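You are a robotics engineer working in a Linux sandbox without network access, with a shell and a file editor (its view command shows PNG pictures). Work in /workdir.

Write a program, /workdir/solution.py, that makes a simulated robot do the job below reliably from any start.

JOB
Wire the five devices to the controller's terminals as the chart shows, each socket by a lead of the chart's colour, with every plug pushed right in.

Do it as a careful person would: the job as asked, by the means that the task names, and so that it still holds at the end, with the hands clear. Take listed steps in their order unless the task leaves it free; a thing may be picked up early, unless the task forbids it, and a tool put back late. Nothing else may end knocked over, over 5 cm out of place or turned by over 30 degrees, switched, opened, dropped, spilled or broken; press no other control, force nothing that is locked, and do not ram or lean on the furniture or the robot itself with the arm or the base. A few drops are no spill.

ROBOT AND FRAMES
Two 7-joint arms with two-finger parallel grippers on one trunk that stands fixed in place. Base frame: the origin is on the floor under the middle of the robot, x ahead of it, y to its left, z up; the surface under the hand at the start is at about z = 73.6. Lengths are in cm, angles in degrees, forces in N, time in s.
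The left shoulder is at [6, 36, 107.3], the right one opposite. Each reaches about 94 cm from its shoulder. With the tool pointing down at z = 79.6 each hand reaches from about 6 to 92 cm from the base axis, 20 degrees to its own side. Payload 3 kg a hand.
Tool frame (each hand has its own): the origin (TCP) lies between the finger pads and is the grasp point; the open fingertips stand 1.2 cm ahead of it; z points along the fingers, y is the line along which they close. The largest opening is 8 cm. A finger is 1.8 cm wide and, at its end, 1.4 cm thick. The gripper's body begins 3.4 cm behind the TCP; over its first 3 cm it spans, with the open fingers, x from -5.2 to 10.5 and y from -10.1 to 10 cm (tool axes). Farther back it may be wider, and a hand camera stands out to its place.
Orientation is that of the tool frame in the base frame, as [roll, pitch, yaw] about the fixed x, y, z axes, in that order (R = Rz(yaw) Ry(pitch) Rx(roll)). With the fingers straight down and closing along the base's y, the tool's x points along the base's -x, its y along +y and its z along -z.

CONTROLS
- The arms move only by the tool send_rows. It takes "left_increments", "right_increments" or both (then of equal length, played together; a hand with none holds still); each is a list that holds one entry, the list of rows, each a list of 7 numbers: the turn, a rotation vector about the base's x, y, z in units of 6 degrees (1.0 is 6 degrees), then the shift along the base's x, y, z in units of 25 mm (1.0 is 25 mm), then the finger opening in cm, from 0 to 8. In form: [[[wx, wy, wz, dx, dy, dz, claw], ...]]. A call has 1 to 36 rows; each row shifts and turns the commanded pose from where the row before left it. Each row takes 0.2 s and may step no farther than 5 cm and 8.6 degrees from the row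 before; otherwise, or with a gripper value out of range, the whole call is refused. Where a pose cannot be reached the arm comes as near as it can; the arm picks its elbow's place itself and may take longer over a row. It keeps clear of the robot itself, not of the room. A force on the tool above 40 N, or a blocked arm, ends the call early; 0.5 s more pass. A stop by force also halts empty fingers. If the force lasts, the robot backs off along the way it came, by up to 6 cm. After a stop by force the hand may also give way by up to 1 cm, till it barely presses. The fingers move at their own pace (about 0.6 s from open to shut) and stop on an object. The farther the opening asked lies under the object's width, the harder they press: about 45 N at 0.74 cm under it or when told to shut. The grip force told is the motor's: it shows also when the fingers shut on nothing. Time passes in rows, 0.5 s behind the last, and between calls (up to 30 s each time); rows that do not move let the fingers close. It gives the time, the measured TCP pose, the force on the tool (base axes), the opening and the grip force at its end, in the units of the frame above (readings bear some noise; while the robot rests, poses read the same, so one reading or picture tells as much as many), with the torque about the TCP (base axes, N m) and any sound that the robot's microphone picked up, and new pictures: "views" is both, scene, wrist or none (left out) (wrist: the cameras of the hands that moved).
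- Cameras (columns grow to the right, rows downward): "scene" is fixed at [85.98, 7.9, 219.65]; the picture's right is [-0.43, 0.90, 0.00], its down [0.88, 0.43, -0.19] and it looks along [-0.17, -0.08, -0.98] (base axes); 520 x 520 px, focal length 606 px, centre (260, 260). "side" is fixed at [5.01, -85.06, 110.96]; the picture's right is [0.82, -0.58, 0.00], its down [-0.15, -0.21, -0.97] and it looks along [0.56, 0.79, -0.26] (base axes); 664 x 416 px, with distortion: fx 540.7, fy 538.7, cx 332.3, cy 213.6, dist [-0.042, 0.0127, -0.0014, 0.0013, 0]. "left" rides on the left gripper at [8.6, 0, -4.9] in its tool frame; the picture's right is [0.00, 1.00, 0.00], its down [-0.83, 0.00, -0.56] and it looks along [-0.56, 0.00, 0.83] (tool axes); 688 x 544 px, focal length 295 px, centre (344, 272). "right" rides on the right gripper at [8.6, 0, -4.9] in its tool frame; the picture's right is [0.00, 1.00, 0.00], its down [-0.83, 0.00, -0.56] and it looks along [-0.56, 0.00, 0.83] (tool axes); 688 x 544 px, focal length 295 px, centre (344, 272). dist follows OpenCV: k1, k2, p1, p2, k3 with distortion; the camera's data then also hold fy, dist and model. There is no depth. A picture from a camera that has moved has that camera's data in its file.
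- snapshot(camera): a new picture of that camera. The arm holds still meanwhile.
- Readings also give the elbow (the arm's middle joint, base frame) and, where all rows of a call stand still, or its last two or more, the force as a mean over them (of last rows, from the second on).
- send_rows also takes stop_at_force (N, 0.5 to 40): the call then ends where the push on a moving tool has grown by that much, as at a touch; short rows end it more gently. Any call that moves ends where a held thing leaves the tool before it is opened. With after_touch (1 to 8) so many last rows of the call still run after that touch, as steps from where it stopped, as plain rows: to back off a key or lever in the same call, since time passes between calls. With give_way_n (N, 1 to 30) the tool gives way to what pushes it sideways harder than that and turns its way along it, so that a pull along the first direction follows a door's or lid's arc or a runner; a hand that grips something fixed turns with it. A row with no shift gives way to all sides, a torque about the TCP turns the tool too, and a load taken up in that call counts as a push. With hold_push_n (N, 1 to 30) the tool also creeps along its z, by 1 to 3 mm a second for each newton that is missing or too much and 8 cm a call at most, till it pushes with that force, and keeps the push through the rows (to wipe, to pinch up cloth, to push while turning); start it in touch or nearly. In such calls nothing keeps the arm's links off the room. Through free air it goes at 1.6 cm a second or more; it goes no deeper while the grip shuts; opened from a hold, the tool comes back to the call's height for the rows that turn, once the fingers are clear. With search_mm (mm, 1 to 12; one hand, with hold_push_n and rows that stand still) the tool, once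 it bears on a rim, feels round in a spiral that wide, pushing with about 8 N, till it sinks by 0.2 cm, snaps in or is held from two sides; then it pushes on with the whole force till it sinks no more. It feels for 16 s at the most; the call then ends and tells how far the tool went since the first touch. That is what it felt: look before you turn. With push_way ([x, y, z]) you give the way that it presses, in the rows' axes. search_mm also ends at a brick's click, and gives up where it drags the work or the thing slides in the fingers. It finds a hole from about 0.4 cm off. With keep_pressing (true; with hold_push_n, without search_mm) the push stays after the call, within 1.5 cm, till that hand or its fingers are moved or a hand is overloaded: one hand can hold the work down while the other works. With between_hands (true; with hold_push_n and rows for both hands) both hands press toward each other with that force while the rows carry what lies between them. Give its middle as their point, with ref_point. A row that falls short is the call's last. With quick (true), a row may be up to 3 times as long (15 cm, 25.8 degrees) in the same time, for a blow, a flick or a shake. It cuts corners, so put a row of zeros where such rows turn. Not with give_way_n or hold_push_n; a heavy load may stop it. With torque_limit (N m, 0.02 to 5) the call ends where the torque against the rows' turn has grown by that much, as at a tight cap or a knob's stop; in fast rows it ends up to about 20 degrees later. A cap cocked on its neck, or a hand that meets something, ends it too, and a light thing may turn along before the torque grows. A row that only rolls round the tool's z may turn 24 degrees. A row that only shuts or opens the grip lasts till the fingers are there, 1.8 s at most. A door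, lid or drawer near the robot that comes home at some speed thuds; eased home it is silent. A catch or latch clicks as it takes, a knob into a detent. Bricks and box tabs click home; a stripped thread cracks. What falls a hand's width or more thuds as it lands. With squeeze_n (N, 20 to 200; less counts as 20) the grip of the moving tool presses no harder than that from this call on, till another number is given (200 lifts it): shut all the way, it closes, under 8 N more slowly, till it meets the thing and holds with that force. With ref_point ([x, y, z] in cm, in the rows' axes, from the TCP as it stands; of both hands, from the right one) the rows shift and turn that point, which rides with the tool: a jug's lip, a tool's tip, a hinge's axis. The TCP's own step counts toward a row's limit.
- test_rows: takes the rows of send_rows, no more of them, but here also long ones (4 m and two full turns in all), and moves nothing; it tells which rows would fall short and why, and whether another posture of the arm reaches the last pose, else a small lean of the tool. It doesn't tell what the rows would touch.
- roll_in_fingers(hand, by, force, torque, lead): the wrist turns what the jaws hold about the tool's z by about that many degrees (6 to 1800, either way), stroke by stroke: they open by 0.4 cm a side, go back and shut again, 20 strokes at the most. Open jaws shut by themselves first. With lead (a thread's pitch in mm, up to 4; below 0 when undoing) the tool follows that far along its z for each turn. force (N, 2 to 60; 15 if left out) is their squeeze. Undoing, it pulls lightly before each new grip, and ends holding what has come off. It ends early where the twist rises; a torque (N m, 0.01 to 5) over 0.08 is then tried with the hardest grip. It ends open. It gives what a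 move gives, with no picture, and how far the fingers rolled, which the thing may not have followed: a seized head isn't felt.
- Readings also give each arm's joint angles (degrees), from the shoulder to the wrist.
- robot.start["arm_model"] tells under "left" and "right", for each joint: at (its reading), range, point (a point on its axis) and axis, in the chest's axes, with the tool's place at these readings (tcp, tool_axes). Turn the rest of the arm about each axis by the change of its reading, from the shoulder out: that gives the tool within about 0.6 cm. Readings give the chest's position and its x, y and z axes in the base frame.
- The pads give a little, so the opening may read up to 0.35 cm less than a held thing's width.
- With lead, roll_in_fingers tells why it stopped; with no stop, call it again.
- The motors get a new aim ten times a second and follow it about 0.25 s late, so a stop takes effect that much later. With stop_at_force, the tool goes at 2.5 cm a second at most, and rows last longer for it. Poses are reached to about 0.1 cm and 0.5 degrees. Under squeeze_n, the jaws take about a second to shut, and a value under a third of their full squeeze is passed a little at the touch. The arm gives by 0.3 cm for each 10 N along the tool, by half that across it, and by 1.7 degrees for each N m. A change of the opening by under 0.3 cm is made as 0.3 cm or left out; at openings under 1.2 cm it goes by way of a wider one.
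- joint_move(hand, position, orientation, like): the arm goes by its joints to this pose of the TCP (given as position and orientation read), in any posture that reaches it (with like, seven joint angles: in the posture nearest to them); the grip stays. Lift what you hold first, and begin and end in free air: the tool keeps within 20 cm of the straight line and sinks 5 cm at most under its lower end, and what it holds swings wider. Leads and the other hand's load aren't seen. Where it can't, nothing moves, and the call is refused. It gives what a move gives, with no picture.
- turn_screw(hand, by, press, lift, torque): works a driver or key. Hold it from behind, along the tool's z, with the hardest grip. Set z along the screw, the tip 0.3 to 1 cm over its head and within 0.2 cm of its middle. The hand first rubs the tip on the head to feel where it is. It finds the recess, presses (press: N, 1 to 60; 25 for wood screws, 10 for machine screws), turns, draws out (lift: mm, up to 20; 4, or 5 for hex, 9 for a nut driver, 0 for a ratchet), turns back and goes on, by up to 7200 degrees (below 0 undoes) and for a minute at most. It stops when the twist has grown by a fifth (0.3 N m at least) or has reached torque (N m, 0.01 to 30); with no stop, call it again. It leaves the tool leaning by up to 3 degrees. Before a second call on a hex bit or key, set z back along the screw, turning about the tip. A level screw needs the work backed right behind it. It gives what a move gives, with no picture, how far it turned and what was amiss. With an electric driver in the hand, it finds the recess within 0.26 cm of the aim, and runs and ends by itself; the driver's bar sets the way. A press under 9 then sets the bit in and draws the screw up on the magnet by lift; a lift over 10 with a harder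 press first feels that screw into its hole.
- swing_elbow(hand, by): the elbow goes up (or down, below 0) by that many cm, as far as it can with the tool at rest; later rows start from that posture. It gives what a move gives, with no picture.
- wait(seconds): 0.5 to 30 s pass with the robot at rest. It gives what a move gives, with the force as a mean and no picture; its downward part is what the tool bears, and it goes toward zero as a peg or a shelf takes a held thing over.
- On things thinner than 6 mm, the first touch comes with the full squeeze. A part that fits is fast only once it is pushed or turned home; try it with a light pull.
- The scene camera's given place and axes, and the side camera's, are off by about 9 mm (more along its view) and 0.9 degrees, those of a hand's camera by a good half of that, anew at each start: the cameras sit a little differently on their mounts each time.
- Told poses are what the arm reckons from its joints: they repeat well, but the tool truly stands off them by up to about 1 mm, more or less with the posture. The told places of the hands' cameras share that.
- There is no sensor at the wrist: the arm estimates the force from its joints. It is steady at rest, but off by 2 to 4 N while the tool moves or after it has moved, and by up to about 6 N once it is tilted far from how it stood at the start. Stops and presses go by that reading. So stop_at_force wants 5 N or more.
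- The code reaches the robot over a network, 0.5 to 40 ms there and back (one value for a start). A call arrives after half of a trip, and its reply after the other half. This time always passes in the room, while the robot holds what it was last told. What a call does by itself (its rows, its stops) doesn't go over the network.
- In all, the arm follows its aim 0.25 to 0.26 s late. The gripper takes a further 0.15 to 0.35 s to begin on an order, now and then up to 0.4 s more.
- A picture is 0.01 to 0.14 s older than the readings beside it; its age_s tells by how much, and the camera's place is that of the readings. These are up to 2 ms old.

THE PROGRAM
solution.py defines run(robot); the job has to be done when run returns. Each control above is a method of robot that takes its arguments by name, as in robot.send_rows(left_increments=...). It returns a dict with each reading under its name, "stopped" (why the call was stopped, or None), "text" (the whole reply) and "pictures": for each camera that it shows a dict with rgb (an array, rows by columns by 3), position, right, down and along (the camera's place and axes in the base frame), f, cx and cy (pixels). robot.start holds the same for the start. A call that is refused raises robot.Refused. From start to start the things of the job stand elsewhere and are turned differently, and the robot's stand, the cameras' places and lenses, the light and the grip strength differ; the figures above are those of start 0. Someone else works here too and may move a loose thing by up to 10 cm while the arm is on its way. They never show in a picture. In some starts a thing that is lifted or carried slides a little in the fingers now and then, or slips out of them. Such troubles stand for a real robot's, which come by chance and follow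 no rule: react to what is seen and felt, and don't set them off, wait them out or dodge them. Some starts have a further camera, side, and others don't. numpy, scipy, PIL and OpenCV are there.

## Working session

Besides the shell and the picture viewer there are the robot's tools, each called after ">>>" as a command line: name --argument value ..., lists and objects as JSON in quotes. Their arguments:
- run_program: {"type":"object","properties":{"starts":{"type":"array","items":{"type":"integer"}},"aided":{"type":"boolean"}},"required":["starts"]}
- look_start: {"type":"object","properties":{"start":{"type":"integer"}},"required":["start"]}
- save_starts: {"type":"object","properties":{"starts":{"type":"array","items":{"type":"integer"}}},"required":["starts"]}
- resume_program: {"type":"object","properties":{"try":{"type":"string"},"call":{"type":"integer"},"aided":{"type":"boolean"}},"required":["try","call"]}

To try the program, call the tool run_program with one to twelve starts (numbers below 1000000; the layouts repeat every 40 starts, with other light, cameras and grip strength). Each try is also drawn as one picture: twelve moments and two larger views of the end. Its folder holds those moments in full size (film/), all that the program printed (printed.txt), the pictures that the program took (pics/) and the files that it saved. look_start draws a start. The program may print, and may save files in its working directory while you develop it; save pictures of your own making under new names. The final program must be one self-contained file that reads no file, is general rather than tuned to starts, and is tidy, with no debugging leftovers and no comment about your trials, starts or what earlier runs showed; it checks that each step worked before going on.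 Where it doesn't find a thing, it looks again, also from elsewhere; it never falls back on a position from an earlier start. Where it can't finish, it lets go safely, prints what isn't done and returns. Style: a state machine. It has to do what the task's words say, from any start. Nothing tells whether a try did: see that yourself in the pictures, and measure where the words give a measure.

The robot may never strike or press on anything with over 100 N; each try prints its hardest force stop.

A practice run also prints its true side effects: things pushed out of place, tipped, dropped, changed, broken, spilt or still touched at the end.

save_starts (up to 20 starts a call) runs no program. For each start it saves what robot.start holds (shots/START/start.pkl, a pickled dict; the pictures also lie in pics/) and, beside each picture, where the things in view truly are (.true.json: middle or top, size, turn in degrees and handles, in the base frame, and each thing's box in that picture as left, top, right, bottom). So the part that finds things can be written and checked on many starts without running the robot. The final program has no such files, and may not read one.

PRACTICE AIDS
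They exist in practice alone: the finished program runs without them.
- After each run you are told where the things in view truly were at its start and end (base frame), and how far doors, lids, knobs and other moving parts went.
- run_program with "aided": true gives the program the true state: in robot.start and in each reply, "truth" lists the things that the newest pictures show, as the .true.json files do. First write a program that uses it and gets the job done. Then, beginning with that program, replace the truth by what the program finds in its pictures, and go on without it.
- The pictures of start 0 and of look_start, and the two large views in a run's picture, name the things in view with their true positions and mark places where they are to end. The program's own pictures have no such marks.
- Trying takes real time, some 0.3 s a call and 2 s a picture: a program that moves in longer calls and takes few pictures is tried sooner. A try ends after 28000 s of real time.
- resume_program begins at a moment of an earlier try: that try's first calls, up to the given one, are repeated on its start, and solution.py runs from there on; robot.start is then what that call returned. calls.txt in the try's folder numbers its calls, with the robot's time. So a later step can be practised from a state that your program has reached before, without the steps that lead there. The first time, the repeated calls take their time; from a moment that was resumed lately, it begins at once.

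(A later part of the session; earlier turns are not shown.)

>>> run_program --starts '[8,13,20,23,10,3,1,2,4,5,6,7]'

```text
start 8: the program crashed; ended at 916 s after 1012 calls; force stops 3, the hardest at 55 N; side effects: io red b is still touched; io red is still touched; picture: runs/014_start8/film.png
truly, at the start (base frame, cm): red patch lead middle [47.9, 2.9, 73.6]; red plug middle [47.4, -6.4, 73.9], turned 168.0 degrees; red plug middle [49.4, -7.0, 73.9], turned 8.0 degrees; red patch lead middle [69.4, 14.1, 73.6]; red plug middle [62.4, 7.1, 73.9], turned 70.0 degrees; red plug middle [65.2, 5.2, 73.9], turned -17.0 degrees; yellow patch lead middle [38.6, 12.5, 73.6]; yellow plug middle [35.2, 2.9, 73.9], turned 161.0 degrees; yellow plug middle [40.3, 2.7, 73.9], turned 170.0 degrees; yellow patch lead middle [41.6, -36.5, 73.6]; yellow plug middle [44.2, -27.1, 73.9], turned 143.0 degrees; yellow plug middle [47.3, -28.5, 73.9], turned 139.0 degrees; green patch lead middle [61.7, 16.9, 73.6]; green plug middle [52.2, 17.1, 73.9], turned 103.0 degrees; green plug middle [52.1, 13.7, 73.9], turned -19.0 degrees; green patch lead middle [28.2, -38.5, 73.6]
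truly, at the end (base frame, cm): red patch lead middle [54.0, -2.5, 76.5]; red plug middle [63.1, -1.2, 83.0], turned -103.0 degrees; red plug middle [57.0, -0.2, 76.5], turned 82.0 degrees; red patch lead middle [36.5, -25.0, 94.5]; red plug middle [35.6, -26.5, 78.6], turned -159.0 degrees; red plug middle [44.1, -25.8, 104.8], turned 20.0 degrees; yellow patch lead middle [53.7, -8.8, 76.5]; yellow plug middle [61.9, -8.1, 83.0], turned 81.0 degrees; yellow plug middle [56.5, -3.7, 76.5], turned -95.0 degrees; yellow patch lead middle [39.3, -35.3, 74.1]; yellow plug middle [40.8, -25.4, 74.0], turned 164.0 degrees; yellow plug middle [47.4, -28.6, 74.0], turned 142.0 degrees; green patch lead middle [51.5, -13.6, 76.8]; green plug middle [60.9, -15.1, 83.0], turned -96.0 degrees; green plug middle [55.9, -7.2, 76.5], turned 89.0 degrees; green patch lead middle [28.1, -38.5, 73.6]
Traceback (most recent call last):
  File "solution.py", line 1742, in run
    state = j.step(state)
  File "solution.py", line 1247, in step
    return getattr(self, state.name.lower())()
           ~~~~~~~~~~~~~~~~~~~~~~~~~~~~~~~~~^^
  File "solution.py", line 1640, in set_down
    rig.move(hand, goal, speed=SLOW, stop_at_force=TOUCH_FORCE)
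    ~~~~~~~~^^^^^^^^^^^^^^^^^^^^^^^^^^^^^^^^^^^^^^^^^^^^^^^^^^^
  File "solution.py", line 346, in move
    return self.move_both({hand: path}, **options)
           ~~~~~~~~~~~~~~^^^^^^^^^^^^^^^^^^^^^^^^^
  File "solution.py", line 339, in move_both
    self.send(rows, **options)
    ~~~~~~~~~^^^^^^^^^^^^^^^^^
  File "solution.py", line 319, in send
    self.reply = self.robot.send_rows(**increments, **options)
                 ~~~~~~~~~~~~~~~~~~~~^^^^^^^^^^^^^^^^^^^^^^^^^
  File "solution.py", line 1692, in call
    r = getattr(s._r, name)(**k)
Refused: row 1 steps farther than a row can; nothing moved

start 13: the program ran to its end; ended at 3319 s after 2017 calls; force stops 1, the hardest at 40 N; side effects: none; picture: runs/014_start13/film.png
truly, at the start (base frame, cm): red patch lead middle [60.5, 27.2, 74.8]; red plug middle [57.0, 18.0, 75.2], turned 146.0 degrees; red plug middle [60.3, 17.4, 75.2], turned -7.0 degrees; red patch lead middle [73.3, 49.2, 74.8]; red plug middle [77.4, 40.7, 75.2], turned -138.0 degrees; red plug middle [80.9, 42.3, 75.2], turned -179.0 degrees; yellow patch lead middle [64.7, 35.8, 74.9]; yellow plug middle [60.0, 27.1, 75.2], turned -108.0 degrees; yellow plug middle [63.2, 26.1, 75.2], turned -20.0 degrees; yellow patch lead middle [56.6, -22.7, 74.8]; yellow plug middle [53.1, -12.6, 75.2], turned -178.0 degrees; yellow plug middle [62.1, -13.9, 75.2], turned -17.0 degrees; green patch lead middle [63.9, 48.2, 74.8]; green plug middle [57.1, 41.5, 75.2], turned 150.0 degrees; green plug middle [60.4, 38.6, 75.2], turned 152.0 degrees; green patch lead middle [72.9, -18.8, 74.8]
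truly, at the end (base frame, cm): red patch lead middle [65.0, 16.3, 80.1]; red plug middle [75.2, 20.3, 84.3], turned 142.0 degrees; red plug middle [70.1, 9.1, 77.7], turned 56.0 degrees; red patch lead middle [66.2, 19.6, 78.1]; red plug middle [74.9, 23.8, 84.3], turned -94.0 degrees; red plug middle [68.8, 23.3, 77.7], turned -170.0 degrees; yellow patch lead middle [65.0, 11.1, 81.1]; yellow plug middle [76.0, 13.2, 84.3], turned -179.0 degrees; yellow plug middle [70.5, 5.6, 77.7], turned 105.0 degrees; yellow patch lead middle [67.0, 13.3, 78.2]; yellow plug middle [69.0, 19.7, 77.7], turned -43.0 degrees; yellow plug middle [75.6, 16.8, 84.3], turned 92.0 degrees; green patch lead middle [60.5, -2.3, 75.6]; green plug middle [58.2, -13.3, 75.2], turned -175.0 degrees; green plug middle [71.3, -5.0, 77.7], turned -90.0 degrees; green patch lead middle [67.5, 8.8, 77.7]
Not plugged in: [(1, 6)]
tries {'D0': 6, 'D1': 2, 'D2': 6, 'D4': 11, 'D5': 3, 'T8': 2, 'D8': 8, 'T6': 12, 'D9': 2} sounds {'snap'} clock 3319.0

start 20: the program ran to its end; ended at 1629 s after 1016 calls; force stops 1, the hardest at 40 N; side effects: none; picture: runs/014_start20/film.png
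truly, at the start (base frame, cm): red patch lead middle [35.8, 50.3, 74.0]; red plug middle [34.6, 37.8, 74.2], turned -179.0 degrees; red plug middle [45.0, 46.8, 74.3], turned -2.0 degrees; red patch lead middle [61.8, 61.8, 73.9]; red plug middle [62.2, 52.3, 74.2], turned -160.0 degrees; red plug middle [67.3, 53.2, 74.2], turned -139.0 degrees; yellow patch lead middle [48.1, 41.0, 74.5]; yellow plug middle [50.2, 36.3, 74.2], turned 150.0 degrees; yellow plug middle [53.5, 35.4, 74.2], turned 163.0 degrees; yellow patch lead middle [58.3, 1.2, 73.9]; yellow plug middle [55.1, 8.5, 74.2], turned -141.0 degrees; yellow plug middle [57.6, 10.8, 74.2], turned 46.0 degrees; green patch lead middle [42.9, 53.1, 73.9]; green plug middle [49.1, 44.1, 74.2], turned 54.0 degrees; green plug middle [51.6, 49.9, 74.2], turned -121.0 degrees; green patch lead middle [44.6, -6.1, 73.9]
truly, at the end (base frame, cm): red patch lead middle [54.3, 34.6, 77.7]; red plug middle [60.6, 40.7, 83.6], turned -78.0 degrees; red plug middle [54.6, 39.2, 76.9], turned -94.0 degrees; red patch lead middle [52.0, 31.3, 79.5]; red plug middle [61.5, 37.2, 83.7], turned -63.0 degrees; red plug middle [58.0, 25.0, 76.9], turned 105.0 degrees; yellow patch lead middle [47.7, 40.8, 74.5]; yellow plug middle [50.1, 36.3, 74.2], turned 168.0 degrees; yellow plug middle [53.4, 35.5, 74.2], turned 169.0 degrees; yellow patch lead middle [51.4, 36.5, 80.0]; yellow plug middle [55.4, 35.6, 76.9], turned 99.0 degrees; yellow plug middle [62.5, 33.6, 83.6], turned 97.0 degrees; green patch lead middle [55.7, 15.6, 79.8]; green plug middle [65.9, 19.4, 83.6], turned 178.0 degrees; green plug middle [61.5, 10.8, 76.9], turned -70.0 degrees; green patch lead middle [54.2, 24.5, 77.2]
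Not plugged in: [(0, 5), (1, 3)]
tries {'D0': 4, 'D1': 4, 'T2': 7, 'D5': 13, 'D6': 2, 'D7': 2, 'D9': 2} sounds {'snap'} clock 1628.5

start 23: the program crashed; ended at 1084 s after 696 calls; force stops 1, the hardest at 40 N; side effects: io green b is still touched; picture: runs/014_start23/film.png
truly, at the start (base frame, cm): red patch lead middle [60.8, 6.9, 73.7]; red plug middle [54.9, -0.8, 73.8], turned -29.0 degrees; red plug middle [57.9, -2.5, 73.8], turned -29.0 degrees; red patch lead middle [86.3, 18.1, 73.5]; red plug middle [82.1, 8.8, 73.8], turned -2.0 degrees; red plug middle [88.2, 8.0, 73.8], turned 168.0 degrees; yellow patch lead middle [52.7, 10.3, 73.5]; yellow plug middle [44.8, 4.0, 73.8], turned 143.0 degrees; yellow plug middle [51.5, -0.5, 73.8], turned 156.0 degrees; yellow patch lead middle [42.4, -45.9, 73.5]; yellow plug middle [37.3, -37.5, 73.8], turned -148.0 degrees; yellow plug middle [39.3, -36.6, 73.8], turned -168.0 degrees; green patch lead middle [64.0, 18.6, 73.5]; green plug middle [61.4, 8.5, 73.8], turned 143.0 degrees; green plug middle [67.8, 9.3, 73.8], turned -173.0 degrees; green patch lead middle [49.1, -31.0, 73.5]
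truly, at the end (base frame, cm): red patch lead middle [62.2, -1.1, 76.6]; red plug middle [71.5, -0.3, 83.3], turned -48.0 degrees; red plug middle [65.0, 0.9, 76.5], turned 81.0 degrees; red patch lead middle [59.2, -5.5, 79.5]; red plug middle [70.7, -4.0, 83.3], turned -96.0 degrees; red plug middle [62.3, -13.6, 76.5], turned -91.0 degrees; yellow patch lead middle [61.1, -7.3, 76.6]; yellow plug middle [70.0, -7.6, 83.3], turned -103.0 degrees; yellow plug middle [64.5, -2.8, 76.5], turned 79.0 degrees; yellow patch lead middle [58.1, -10.6, 80.3]; yellow plug middle [61.6, -17.3, 76.5], turned -126.0 degrees; yellow plug middle [69.3, -11.2, 83.3], turned 79.0 degrees; green patch lead middle [33.4, -26.6, 97.7]; green plug middle [36.2, -26.2, 81.8], turned -130.0 degrees; green plug middle [40.4, -26.4, 108.0], turned 14.0 degrees; green patch lead middle [59.1, -12.7, 76.8]
Traceback (most recent call last):
  File "solution.py", line 1742, in run
    state = j.step(state)
  File "solution.py", line 1247, in step
    return getattr(self, state.name.lower())()
           ~~~~~~~~~~~~~~~~~~~~~~~~~~~~~~~~~^^
  File "solution.py", line 1536, in carry
    arrived = (rig.move(hand, *path[:-1], speed=CARRYING) and hand in self.hands()
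               ~~~~~~~~^^^^^^^^^^^^^^^^^^^^^^^^^^^^^^^^^^
  File "solution.py", line 346, in move
    return self.move_both({hand: path}, **options)
           ~~~~~~~~~~~~~~^^^^^^^^^^^^^^^^^^^^^^^^^
  File "solution.py", line 339, in move_both
    self.send(rows, **options)
    ~~~~~~~~~^^^^^^^^^^^^^^^^^
  File "solution.py", line 319, in send
    self.reply = self.robot.send_rows(**increments, **options)
                 ~~~~~~~~~~~~~~~~~~~~^^^^^^^^^^^^^^^^^^^^^^^^^
  File "solution.py", line 1692, in call
    r = getattr(s._r, name)(**k)
Refused: row 1 steps farther than a row can; nothing moved

start 10: the program ran to its end; ended at 1860 s after 1189 calls; force stops 0; side effects: none; picture: runs/014_start10/film.png
truly, at the start (base frame, cm): red patch lead middle [57.7, 6.5, 75.2]; red plug middle [52.1, 0.1, 75.5], turned -33.0 degrees; red plug middle [51.8, -2.4, 75.5], turned -42.0 degrees; red patch lead middle [76.1, 15.7, 75.5]; red plug middle [77.8, 4.9, 75.5], turned 18.0 degrees; red plug middle [84.0, 9.6, 75.5], turned -137.0 degrees; yellow patch lead middle [46.3, 10.7, 75.2]; yellow plug middle [44.3, -0.1, 75.5], turned 88.0 degrees; yellow plug middle [50.6, 2.3, 75.5], turned -177.0 degrees; yellow patch lead middle [42.0, -29.2, 75.2]; yellow plug middle [46.9, -21.3, 75.5], turned -6.0 degrees; yellow plug middle [49.0, -25.8, 75.5], turned 173.0 degrees; green patch lead middle [63.5, 25.4, 75.2]; green plug middle [57.7, 15.9, 75.5], turned 12.0 degrees; green plug middle [66.1, 15.8, 75.5], turned -1.0 degrees; green patch lead middle [45.1, -49.1, 75.2]
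truly, at the end (base frame, cm): red patch lead middle [60.4, -1.4, 78.2]; red plug middle [69.0, -0.4, 85.1], turned -112.0 degrees; red plug middle [62.8, 1.2, 78.2], turned -105.0 degrees; red patch lead middle [56.5, -4.9, 81.1]; red plug middle [68.1, -4.0, 85.1], turned -105.0 degrees; red plug middle [59.1, -13.3, 78.2], turned 100.0 degrees; yellow patch lead middle [54.8, -10.2, 82.3]; yellow plug middle [66.3, -11.2, 85.1], turned -107.0 degrees; yellow plug middle [58.2, -16.9, 78.2], turned -110.0 degrees; yellow patch lead middle [60.0, 0.5, 81.8]; yellow plug middle [61.5, -2.4, 78.2], turned 82.0 degrees; yellow plug middle [67.2, -7.6, 85.1], turned 66.0 degrees; green patch lead middle [56.5, -12.3, 78.4]; green plug middle [65.4, -14.9, 85.1], turned -101.0 degrees; green plug middle [60.8, -6.1, 78.2], turned 78.0 degrees; green patch lead middle [52.2, -17.8, 82.4]
Not plugged in: []
tries {'D0': 3, 'D7': 3, 'D9': 3} sounds {'snap'} clock 1860.2

start 3: the program ran to its end; ended at 1754 s after 1140 calls; force stops 0; side effects: none; picture: runs/014_start3/film.png
truly, at the start (base frame, cm): red patch lead middle [45.6, 23.8, 74.4]; red plug middle [46.5, 14.7, 74.5], turned 8.0 degrees; red plug middle [51.5, 14.9, 74.5], turned 36.0 degrees; red patch lead middle [76.4, 42.5, 74.2]; red plug middle [72.0, 33.1, 74.5], turned -6.0 degrees; red plug middle [79.7, 32.4, 74.5], turned 175.0 degrees; yellow patch lead middle [51.1, 32.2, 74.2]; yellow plug middle [54.1, 21.9, 74.5], turned 44.0 degrees; yellow plug middle [57.3, 25.2, 74.5], turned 18.0 degrees; yellow patch lead middle [48.4, -28.0, 74.2]; yellow plug middle [43.1, -20.6, 74.5], turned 3.0 degrees; yellow plug middle [45.6, -18.0, 74.5], turned 40.0 degrees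; green patch lead middle [44.0, 37.4, 74.2]; green plug middle [39.6, 28.8, 74.5], turned -172.0 degrees; green plug middle [47.5, 26.8, 74.5], turned -178.0 degrees; green patch lead middle [52.4, -20.7, 74.2]
truly, at the end (base frame, cm): red patch lead middle [55.8, 21.2, 78.1]; red plug middle [64.5, 25.6, 84.3], turned -136.0 degrees; red plug middle [58.0, 24.9, 77.3], turned 100.0 degrees; red patch lead middle [54.2, 16.9, 80.5]; red plug middle [64.9, 21.8, 84.3], turned -86.0 degrees; red plug middle [59.3, 9.8, 77.3], turned -158.0 degrees; yellow patch lead middle [56.4, 15.8, 77.4]; yellow plug middle [65.2, 18.0, 84.3], turned -87.0 degrees; yellow plug middle [58.3, 21.2, 77.3], turned 96.0 degrees; yellow patch lead middle [54.3, 10.8, 81.8]; yellow plug middle [59.8, 6.1, 77.3], turned -98.0 degrees; yellow plug middle [65.6, 14.3, 84.3], turned 94.0 degrees; green patch lead middle [55.7, 0.8, 80.1]; green plug middle [66.6, 2.9, 84.3], turned 127.0 degrees; green plug middle [60.9, -5.2, 77.3], turned 102.0 degrees; green patch lead middle [57.2, 9.9, 77.4]
Not plugged in: []
tries {'D1': 3, 'T2': 2, 'T5': 2, 'D8': 3, 'D9': 2} sounds {'snap', 'thud'} clock 1753.9

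start 1: the program ran to its end; ended at 998 s after 973 calls; force stops 1, the hardest at 40 N; side effects: none; picture: runs/014_start1/film.png
truly, at the start (base frame, cm): red patch lead middle [37.5, 19.6, 73.4]; red plug middle [37.9, 9.7, 73.8], turned 136.0 degrees; red plug middle [41.2, 10.4, 73.8], turned 65.0 degrees; red patch lead middle [63.0, 32.2, 73.4]; red plug middle [55.5, 25.4, 73.8], turned 114.0 degrees; red plug middle [58.1, 24.3, 73.8], turned 121.0 degrees; yellow patch lead middle [39.7, 32.4, 73.4]; yellow plug middle [39.9, 22.5, 73.8], turned 161.0 degrees; yellow plug middle [43.3, 23.1, 73.8], turned 173.0 degrees; yellow patch lead middle [48.1, -22.9, 73.4]; yellow plug middle [40.9, -16.2, 73.8], turned -154.0 degrees; yellow plug middle [43.5, -14.1, 73.8], turned 56.0 degrees; green patch lead middle [45.6, 34.7, 73.4]; green plug middle [46.2, 24.8, 73.8], turned 136.0 degrees; green plug middle [49.5, 25.5, 73.8], turned 64.0 degrees; green patch lead middle [53.1, -17.6, 73.5]
truly, at the end (base frame, cm): red patch lead middle [49.7, 14.7, 76.5]; red plug middle [57.9, 18.8, 83.3], turned -79.0 degrees; red plug middle [51.5, 17.7, 76.5], turned 104.0 degrees; red patch lead middle [48.1, 9.3, 79.9]; red plug middle [58.5, 15.2, 83.2], turned -125.0 degrees; red plug middle [54.1, 3.2, 76.5], turned 100.0 degrees; yellow patch lead middle [31.5, 36.3, 73.4]; yellow plug middle [33.3, 26.6, 73.8], turned -154.0 degrees; yellow plug middle [39.1, 28.9, 73.8], turned -143.0 degrees; yellow patch lead middle [50.7, 8.6, 76.5]; yellow plug middle [52.2, 14.1, 76.5], turned -82.0 degrees; yellow plug middle [59.2, 11.5, 83.3], turned 98.0 degrees; green patch lead middle [45.5, 34.7, 73.4]; green plug middle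 [44.4, 24.6, 73.8], turned 67.0 degrees; green plug middle [49.3, 25.5, 73.8], turned -168.0 degrees; green patch lead middle [51.3, 2.9, 76.6]
Not plugged in: [(0, 5), (1, 3), (0, 8), (1, 6), (0, 9), (1, 9)]
tries {'D2': 3, 'D3': 2, 'D4': 3, 'D5': 16, 'D8': 15, 'D9': 15} sounds {'snap'} clock 998.5

start 2: the program ran to its end; ended at 1204 s after 727 calls; force stops 3, the hardest at 58 N; side effects: none; picture: runs/014_start2/film.png
truly, at the start (base frame, cm): red patch lead middle [54.0, 26.4, 74.4]; red plug middle [48.6, 18.1, 74.7], turned 126.0 degrees; red plug middle [51.7, 16.8, 74.7], turned 8.0 degrees; red patch lead middle [71.6, 43.6, 74.7]; red plug middle [76.4, 34.7, 74.8], turned -48.0 degrees; red plug middle [79.3, 37.6, 74.7], turned 36.0 degrees; yellow patch lead middle [63.2, 34.7, 74.4]; yellow plug middle [59.1, 25.7, 74.7], turned 161.0 degrees; yellow plug middle [62.3, 24.8, 74.7], turned 151.0 degrees; yellow patch lead middle [51.5, -16.8, 74.4]; yellow plug middle [51.6, -6.4, 74.7], turned 148.0 degrees; yellow plug middle [55.2, -8.1, 74.7], turned 173.0 degrees; green patch lead middle [61.1, 43.3, 74.5]; green plug middle [57.0, 34.2, 74.7], turned -37.0 degrees; green plug middle [62.7, 33.6, 74.8], turned -90.0 degrees; green patch lead middle [62.6, -17.0, 74.4]
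truly, at the end (base frame, cm): red patch lead middle [63.9, 18.4, 79.7]; red plug middle [71.7, 24.0, 84.1], turned 177.0 degrees; red plug middle [65.4, 23.5, 77.4], turned -155.0 degrees; red patch lead middle [61.5, 15.7, 80.6]; red plug middle [72.1, 20.4, 84.2], turned -76.0 degrees; red plug middle [66.7, 8.8, 77.4], turned 91.0 degrees; yellow patch lead middle [54.3, 49.1, 74.5]; yellow plug middle [41.8, 48.0, 74.8], turned -58.0 degrees; yellow plug middle [59.6, 36.5, 74.8], turned -72.0 degrees; yellow patch lead middle [53.9, 23.3, 77.0]; yellow plug middle [65.0, 19.8, 77.3], turned -81.0 degrees; yellow plug middle [56.3, 16.7, 74.8], turned 56.0 degrees; green patch lead middle [57.2, 46.9, 74.7]; green plug middle [55.2, 37.3, 74.9], turned -166.0 degrees; green plug middle [57.9, 37.5, 74.7], turned -169.0 degrees; green patch lead middle [62.9, 6.6, 79.9]
Not plugged in: [(0, 1), (1, 2), (0, 5), (1, 3), (0, 8), (1, 6)]
tries {'T0': 2, 'D1': 12, 'D2': 2, 'D5': 12, 'D6': 2, 'T5': 2, 'D8': 15, 'T9': 2} sounds {'thud', 'snap'} clock 1204.3

start 4: the program crashed; ended at 1261 s after 810 calls; force stops 1, the hardest at 40 N; side effects: io green b is still touched; picture: runs/014_start4/film.png
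truly, at the start (base frame, cm): red patch lead middle [56.6, 9.3, 75.4]; red plug middle [49.4, 3.0, 75.4], turned 135.0 degrees; red plug middle [51.9, 0.7, 75.4], turned 135.0 degrees; red patch lead middle [71.5, 24.0, 75.0]; red plug middle [67.4, 14.6, 75.4], turned -3.0 degrees; red plug middle [76.4, 14.6, 75.4], turned -147.0 degrees; yellow patch lead middle [42.4, 21.1, 75.0]; yellow plug middle [44.5, 11.5, 75.4], turned 171.0 degrees; yellow plug middle [47.6, 12.8, 75.4], turned -171.0 degrees; yellow patch lead middle [48.0, -24.8, 75.4]; yellow plug middle [43.0, -16.6, 75.4], turned -155.0 degrees; yellow plug middle [46.1, -15.1, 75.4], turned -154.0 degrees; green patch lead middle [58.0, 20.6, 75.0]; green plug middle [54.7, 11.9, 75.4], turned 156.0 degrees; green plug middle [57.9, 10.5, 75.4], turned 115.0 degrees; green patch lead middle [46.3, -30.3, 75.0]
truly, at the end (base frame, cm): red patch lead middle [55.5, 4.9, 78.4]; red plug middle [64.8, 7.8, 84.5], turned -96.0 degrees; red plug middle [58.6, 8.1, 77.9], turned -95.0 degrees; red patch lead middle [53.6, 1.5, 80.8]; red plug middle [64.5, 4.3, 84.5], turned -88.0 degrees; red plug middle [57.8, -6.0, 77.9], turned 104.0 degrees; yellow patch lead middle [53.0, -3.5, 81.6]; yellow plug middle [64.1, -2.8, 84.5], turned -101.0 degrees; yellow plug middle [57.6, -9.6, 77.9], turned 31.0 degrees; yellow patch lead middle [56.5, -0.7, 77.9]; yellow plug middle [58.4, 4.6, 77.9], turned -89.0 degrees; yellow plug middle [64.4, 0.7, 84.5], turned 87.0 degrees; green patch lead middle [35.1, -15.9, 100.0]; green plug middle [36.0, -19.4, 85.0], turned -120.0 degrees; green plug middle [43.6, -14.1, 109.6], turned -2.0 degrees; green patch lead middle [55.2, -5.9, 77.9]
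Traceback (most recent call last):
  File "solution.py", line 1742, in run
    state = j.step(state)
  File "solution.py", line 1247, in step
    return getattr(self, state.name.lower())()
           ~~~~~~~~~~~~~~~~~~~~~~~~~~~~~~~~~^^
  File "solution.py", line 1536, in carry
    arrived = (rig.move(hand, *path[:-1], speed=CARRYING) and hand in self.hands()
               ~~~~~~~~^^^^^^^^^^^^^^^^^^^^^^^^^^^^^^^^^^
  File "solution.py", line 346, in move
    return self.move_both({hand: path}, **options)
           ~~~~~~~~~~~~~~^^^^^^^^^^^^^^^^^^^^^^^^^
  File "solution.py", line 339, in move_both
    self.send(rows, **options)
    ~~~~~~~~~^^^^^^^^^^^^^^^^^
  File "solution.py", line 319, in send
    self.reply = self.robot.send_rows(**increments, **options)
                 ~~~~~~~~~~~~~~~~~~~~^^^^^^^^^^^^^^^^^^^^^^^^^
  File "solution.py", line 1692, in call
    r = getattr(s._r, name)(**k)
Refused: row 1 steps farther than a row can; nothing moved

start 5: the program ran to its end; ended at 1062 s after 681 calls; force stops 1, the hardest at 81 N; side effects: none; picture: runs/014_start5/film.png
truly, at the start (base frame, cm): red patch lead middle [44.7, 18.4, 75.3]; red plug middle [42.9, 9.5, 75.6], turned -12.0 degrees; red plug middle [46.1, 8.4, 75.6], turned 155.0 degrees; red patch lead middle [67.9, 33.2, 75.3]; red plug middle [61.8, 25.3, 75.6], turned 49.0 degrees; red plug middle [64.8, 23.7, 75.6], turned 111.0 degrees; yellow patch lead middle [37.9, 20.0, 75.3]; yellow plug middle [33.3, 11.2, 75.6], turned 140.0 degrees; yellow plug middle [36.5, 10.1, 75.6], turned 144.0 degrees; yellow patch lead middle [47.3, -25.8, 75.3]; yellow plug middle [46.9, -15.9, 75.6], turned 153.0 degrees; yellow plug middle [50.3, -16.3, 75.6], turned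 134.0 degrees; green patch lead middle [44.5, 36.6, 75.3]; green plug middle [44.6, 27.7, 75.6], turned -144.0 degrees; green plug middle [48.5, 26.7, 75.6], turned 151.0 degrees; green patch lead middle [37.1, -27.5, 75.3]
truly, at the end (base frame, cm): red patch lead middle [50.3, 9.4, 80.1]; red plug middle [58.1, 15.0, 85.3], turned -89.0 degrees; red plug middle [51.5, 14.4, 78.4], turned 112.0 degrees; red patch lead middle [47.9, 6.4, 81.4]; red plug middle [58.5, 11.3, 85.4], turned -85.0 degrees; red plug middle [53.0, -0.7, 78.4], turned 90.0 degrees; yellow patch lead middle [49.9, 5.2, 78.5]; yellow plug middle [58.7, 7.5, 85.3], turned -90.0 degrees; yellow plug middle [51.9, 10.6, 78.4], turned 99.0 degrees; yellow patch lead middle [48.2, 0.9, 82.5]; yellow plug middle [53.4, -4.4, 78.4], turned 108.0 degrees; yellow plug middle [59.3, 3.7, 85.4], turned 99.0 degrees; green patch lead middle [49.4, -9.9, 81.6]; green plug middle [60.3, -7.6, 85.4], turned -76.0 degrees; green plug middle [54.6, -15.7, 78.4], turned 113.0 degrees; green patch lead middle [50.3, -0.6, 78.5]
Not plugged in: []
tries {'D0': 3, 'D2': 3, 'D4': 5} sounds {'snap', 'thud'} clock 1062.2

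start 6: the program crashed; ended at 319 s after 194 calls; force stops 1, the hardest at 40 N; side effects: io blue b is still touched; picture: runs/014_start6/film.png
truly, at the start (base frame, cm): red patch lead middle [34.7, 7.2, 73.3]; red plug middle [35.1, -2.9, 73.6], turned 42.0 degrees; red plug middle [36.9, -1.6, 73.6], turned 172.0 degrees; red patch lead middle [60.9, 31.1, 73.3]; red plug middle [56.8, 22.2, 73.6], turned 139.0 degrees; red plug middle [60.1, 21.3, 73.6], turned 0.0 degrees; yellow patch lead middle [33.7, 5.7, 73.6]; yellow plug middle [41.4, -2.3, 73.7], turned -91.0 degrees; yellow plug middle [43.7, 7.5, 73.7], turned -74.0 degrees; yellow patch lead middle [38.3, -45.9, 73.3]; yellow plug middle [38.9, -36.1, 73.6], turned -1.0 degrees; yellow plug middle [42.2, -36.9, 73.6], turned -10.0 degrees; green patch lead middle [45.2, 19.2, 73.3]; green plug middle [44.7, 10.0, 73.6], turned 16.0 degrees; green plug middle [47.8, 9.3, 73.6], turned 19.0 degrees; green patch lead middle [44.3, -34.7, 73.3]
truly, at the end (base frame, cm): red patch lead middle [48.0, 4.8, 76.2]; red plug middle [56.0, 8.9, 82.7], turned -78.0 degrees; red plug middle [49.9, 7.9, 76.2], turned -81.0 degrees; red patch lead middle [60.9, 31.1, 73.3]; red plug middle [56.8, 22.2, 73.6], turned 139.0 degrees; red plug middle [60.1, 21.3, 73.6], turned 0.0 degrees; yellow patch lead middle [34.8, 28.8, 73.3]; yellow plug middle [37.9, 16.8, 73.6], turned -164.0 degrees; yellow plug middle [46.0, 32.8, 73.6], turned -87.0 degrees; yellow patch lead middle [46.9, -1.6, 77.9]; yellow plug middle [50.5, 4.4, 76.2], turned -84.0 degrees; yellow plug middle [57.2, 1.9, 82.7], turned 93.0 degrees; green patch lead middle [45.3, 19.1, 73.3]; green plug middle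 [44.6, 9.7, 73.6], turned -169.0 degrees; green plug middle [47.8, 9.3, 73.6], turned 46.0 degrees; green patch lead middle [47.2, -6.6, 78.6]
Traceback (most recent call last):
  File "solution.py", line 1742, in run
    state = j.step(state)
  File "solution.py", line 1247, in step
    return getattr(self, state.name.lower())()
           ~~~~~~~~~~~~~~~~~~~~~~~~~~~~~~~~~^^
  File "solution.py", line 1536, in carry
    arrived = (rig.move(hand, *path[:-1], speed=CARRYING) and hand in self.hands()
               ~~~~~~~~^^^^^^^^^^^^^^^^^^^^^^^^^^^^^^^^^^
  File "solution.py", line 346, in move
    return self.move_both({hand: path}, **options)
           ~~~~~~~~~~~~~~^^^^^^^^^^^^^^^^^^^^^^^^^
  File "solution.py", line 339, in move_both
    self.send(rows, **options)
    ~~~~~~~~~^^^^^^^^^^^^^^^^^
  File "solution.py", line 319, in send
    self.reply = self.robot.send_rows(**increments, **options)
                 ~~~~~~~~~~~~~~~~~~~~^^^^^^^^^^^^^^^^^^^^^^^^^
  File "solution.py", line 1692, in call
    r = getattr(s._r, name)(**k)
Refused: row 1 steps farther than a row can; nothing moved

start 7: the program ran to its end; ended at 1329 s after 852 calls; force stops 0; side effects: none; picture: runs/014_start7/film.png
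truly, at the start (base frame, cm): red patch lead middle [44.5, 19.7, 75.1]; red plug middle [48.6, 10.5, 75.4], turned -63.0 degrees; red plug middle [51.9, 13.3, 75.4], turned -49.0 degrees; red patch lead middle [75.3, 36.0, 75.0]; red plug middle [68.7, 28.6, 75.3], turned -58.0 degrees; red plug middle [76.5, 26.0, 75.3], turned -165.0 degrees; yellow patch lead middle [46.7, 19.4, 75.2]; yellow plug middle [39.4, 12.5, 75.4], turned -64.0 degrees; yellow plug middle [42.3, 10.5, 75.3], turned -13.0 degrees; yellow patch lead middle [48.2, -16.2, 75.1]; yellow plug middle [55.4, -11.4, 75.3], turned 153.0 degrees; yellow plug middle [51.2, -6.4, 75.3], turned 159.0 degrees; green patch lead middle [62.1, 32.0, 75.3]; green plug middle [53.2, 29.1, 75.3], turned 129.0 degrees; green plug middle [57.7, 21.8, 75.3], turned 166.0 degrees; green patch lead middle [40.8, -27.5, 75.0]
truly, at the end (base frame, cm): red patch lead middle [55.8, 12.5, 78.0]; red plug middle [64.6, 14.6, 84.7], turned -86.0 degrees; red plug middle [58.2, 15.0, 78.0], turned 93.0 degrees; red patch lead middle [53.6, 8.1, 81.0]; red plug middle [64.3, 11.0, 84.7], turned 72.0 degrees; red plug middle [57.5, 0.4, 78.0], turned -86.0 degrees; yellow patch lead middle [55.0, 6.4, 78.0]; yellow plug middle [64.2, 7.4, 84.7], turned -109.0 degrees; yellow plug middle [58.1, 11.3, 78.0], turned 97.0 degrees; yellow patch lead middle [45.3, -39.7, 75.6]; yellow plug middle [50.4, -32.7, 75.3], turned -63.0 degrees; yellow plug middle [53.8, -35.3, 75.6], turned -89.0 degrees; green patch lead middle [53.0, -2.0, 81.7]; green plug middle [63.6, -3.6, 84.7], turned -101.0 degrees; green plug middle [57.0, -6.9, 78.0], turned -105.0 degrees; green patch lead middle [53.5, 1.0, 78.6]
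Not plugged in: [(0, 5), (1, 3)]
tries {'T2': 2, 'D2': 2, 'D3': 4, 'D4': 2, 'D5': 12, 'D8': 3} sounds {'thud', 'snap'} clock 1329.1
```

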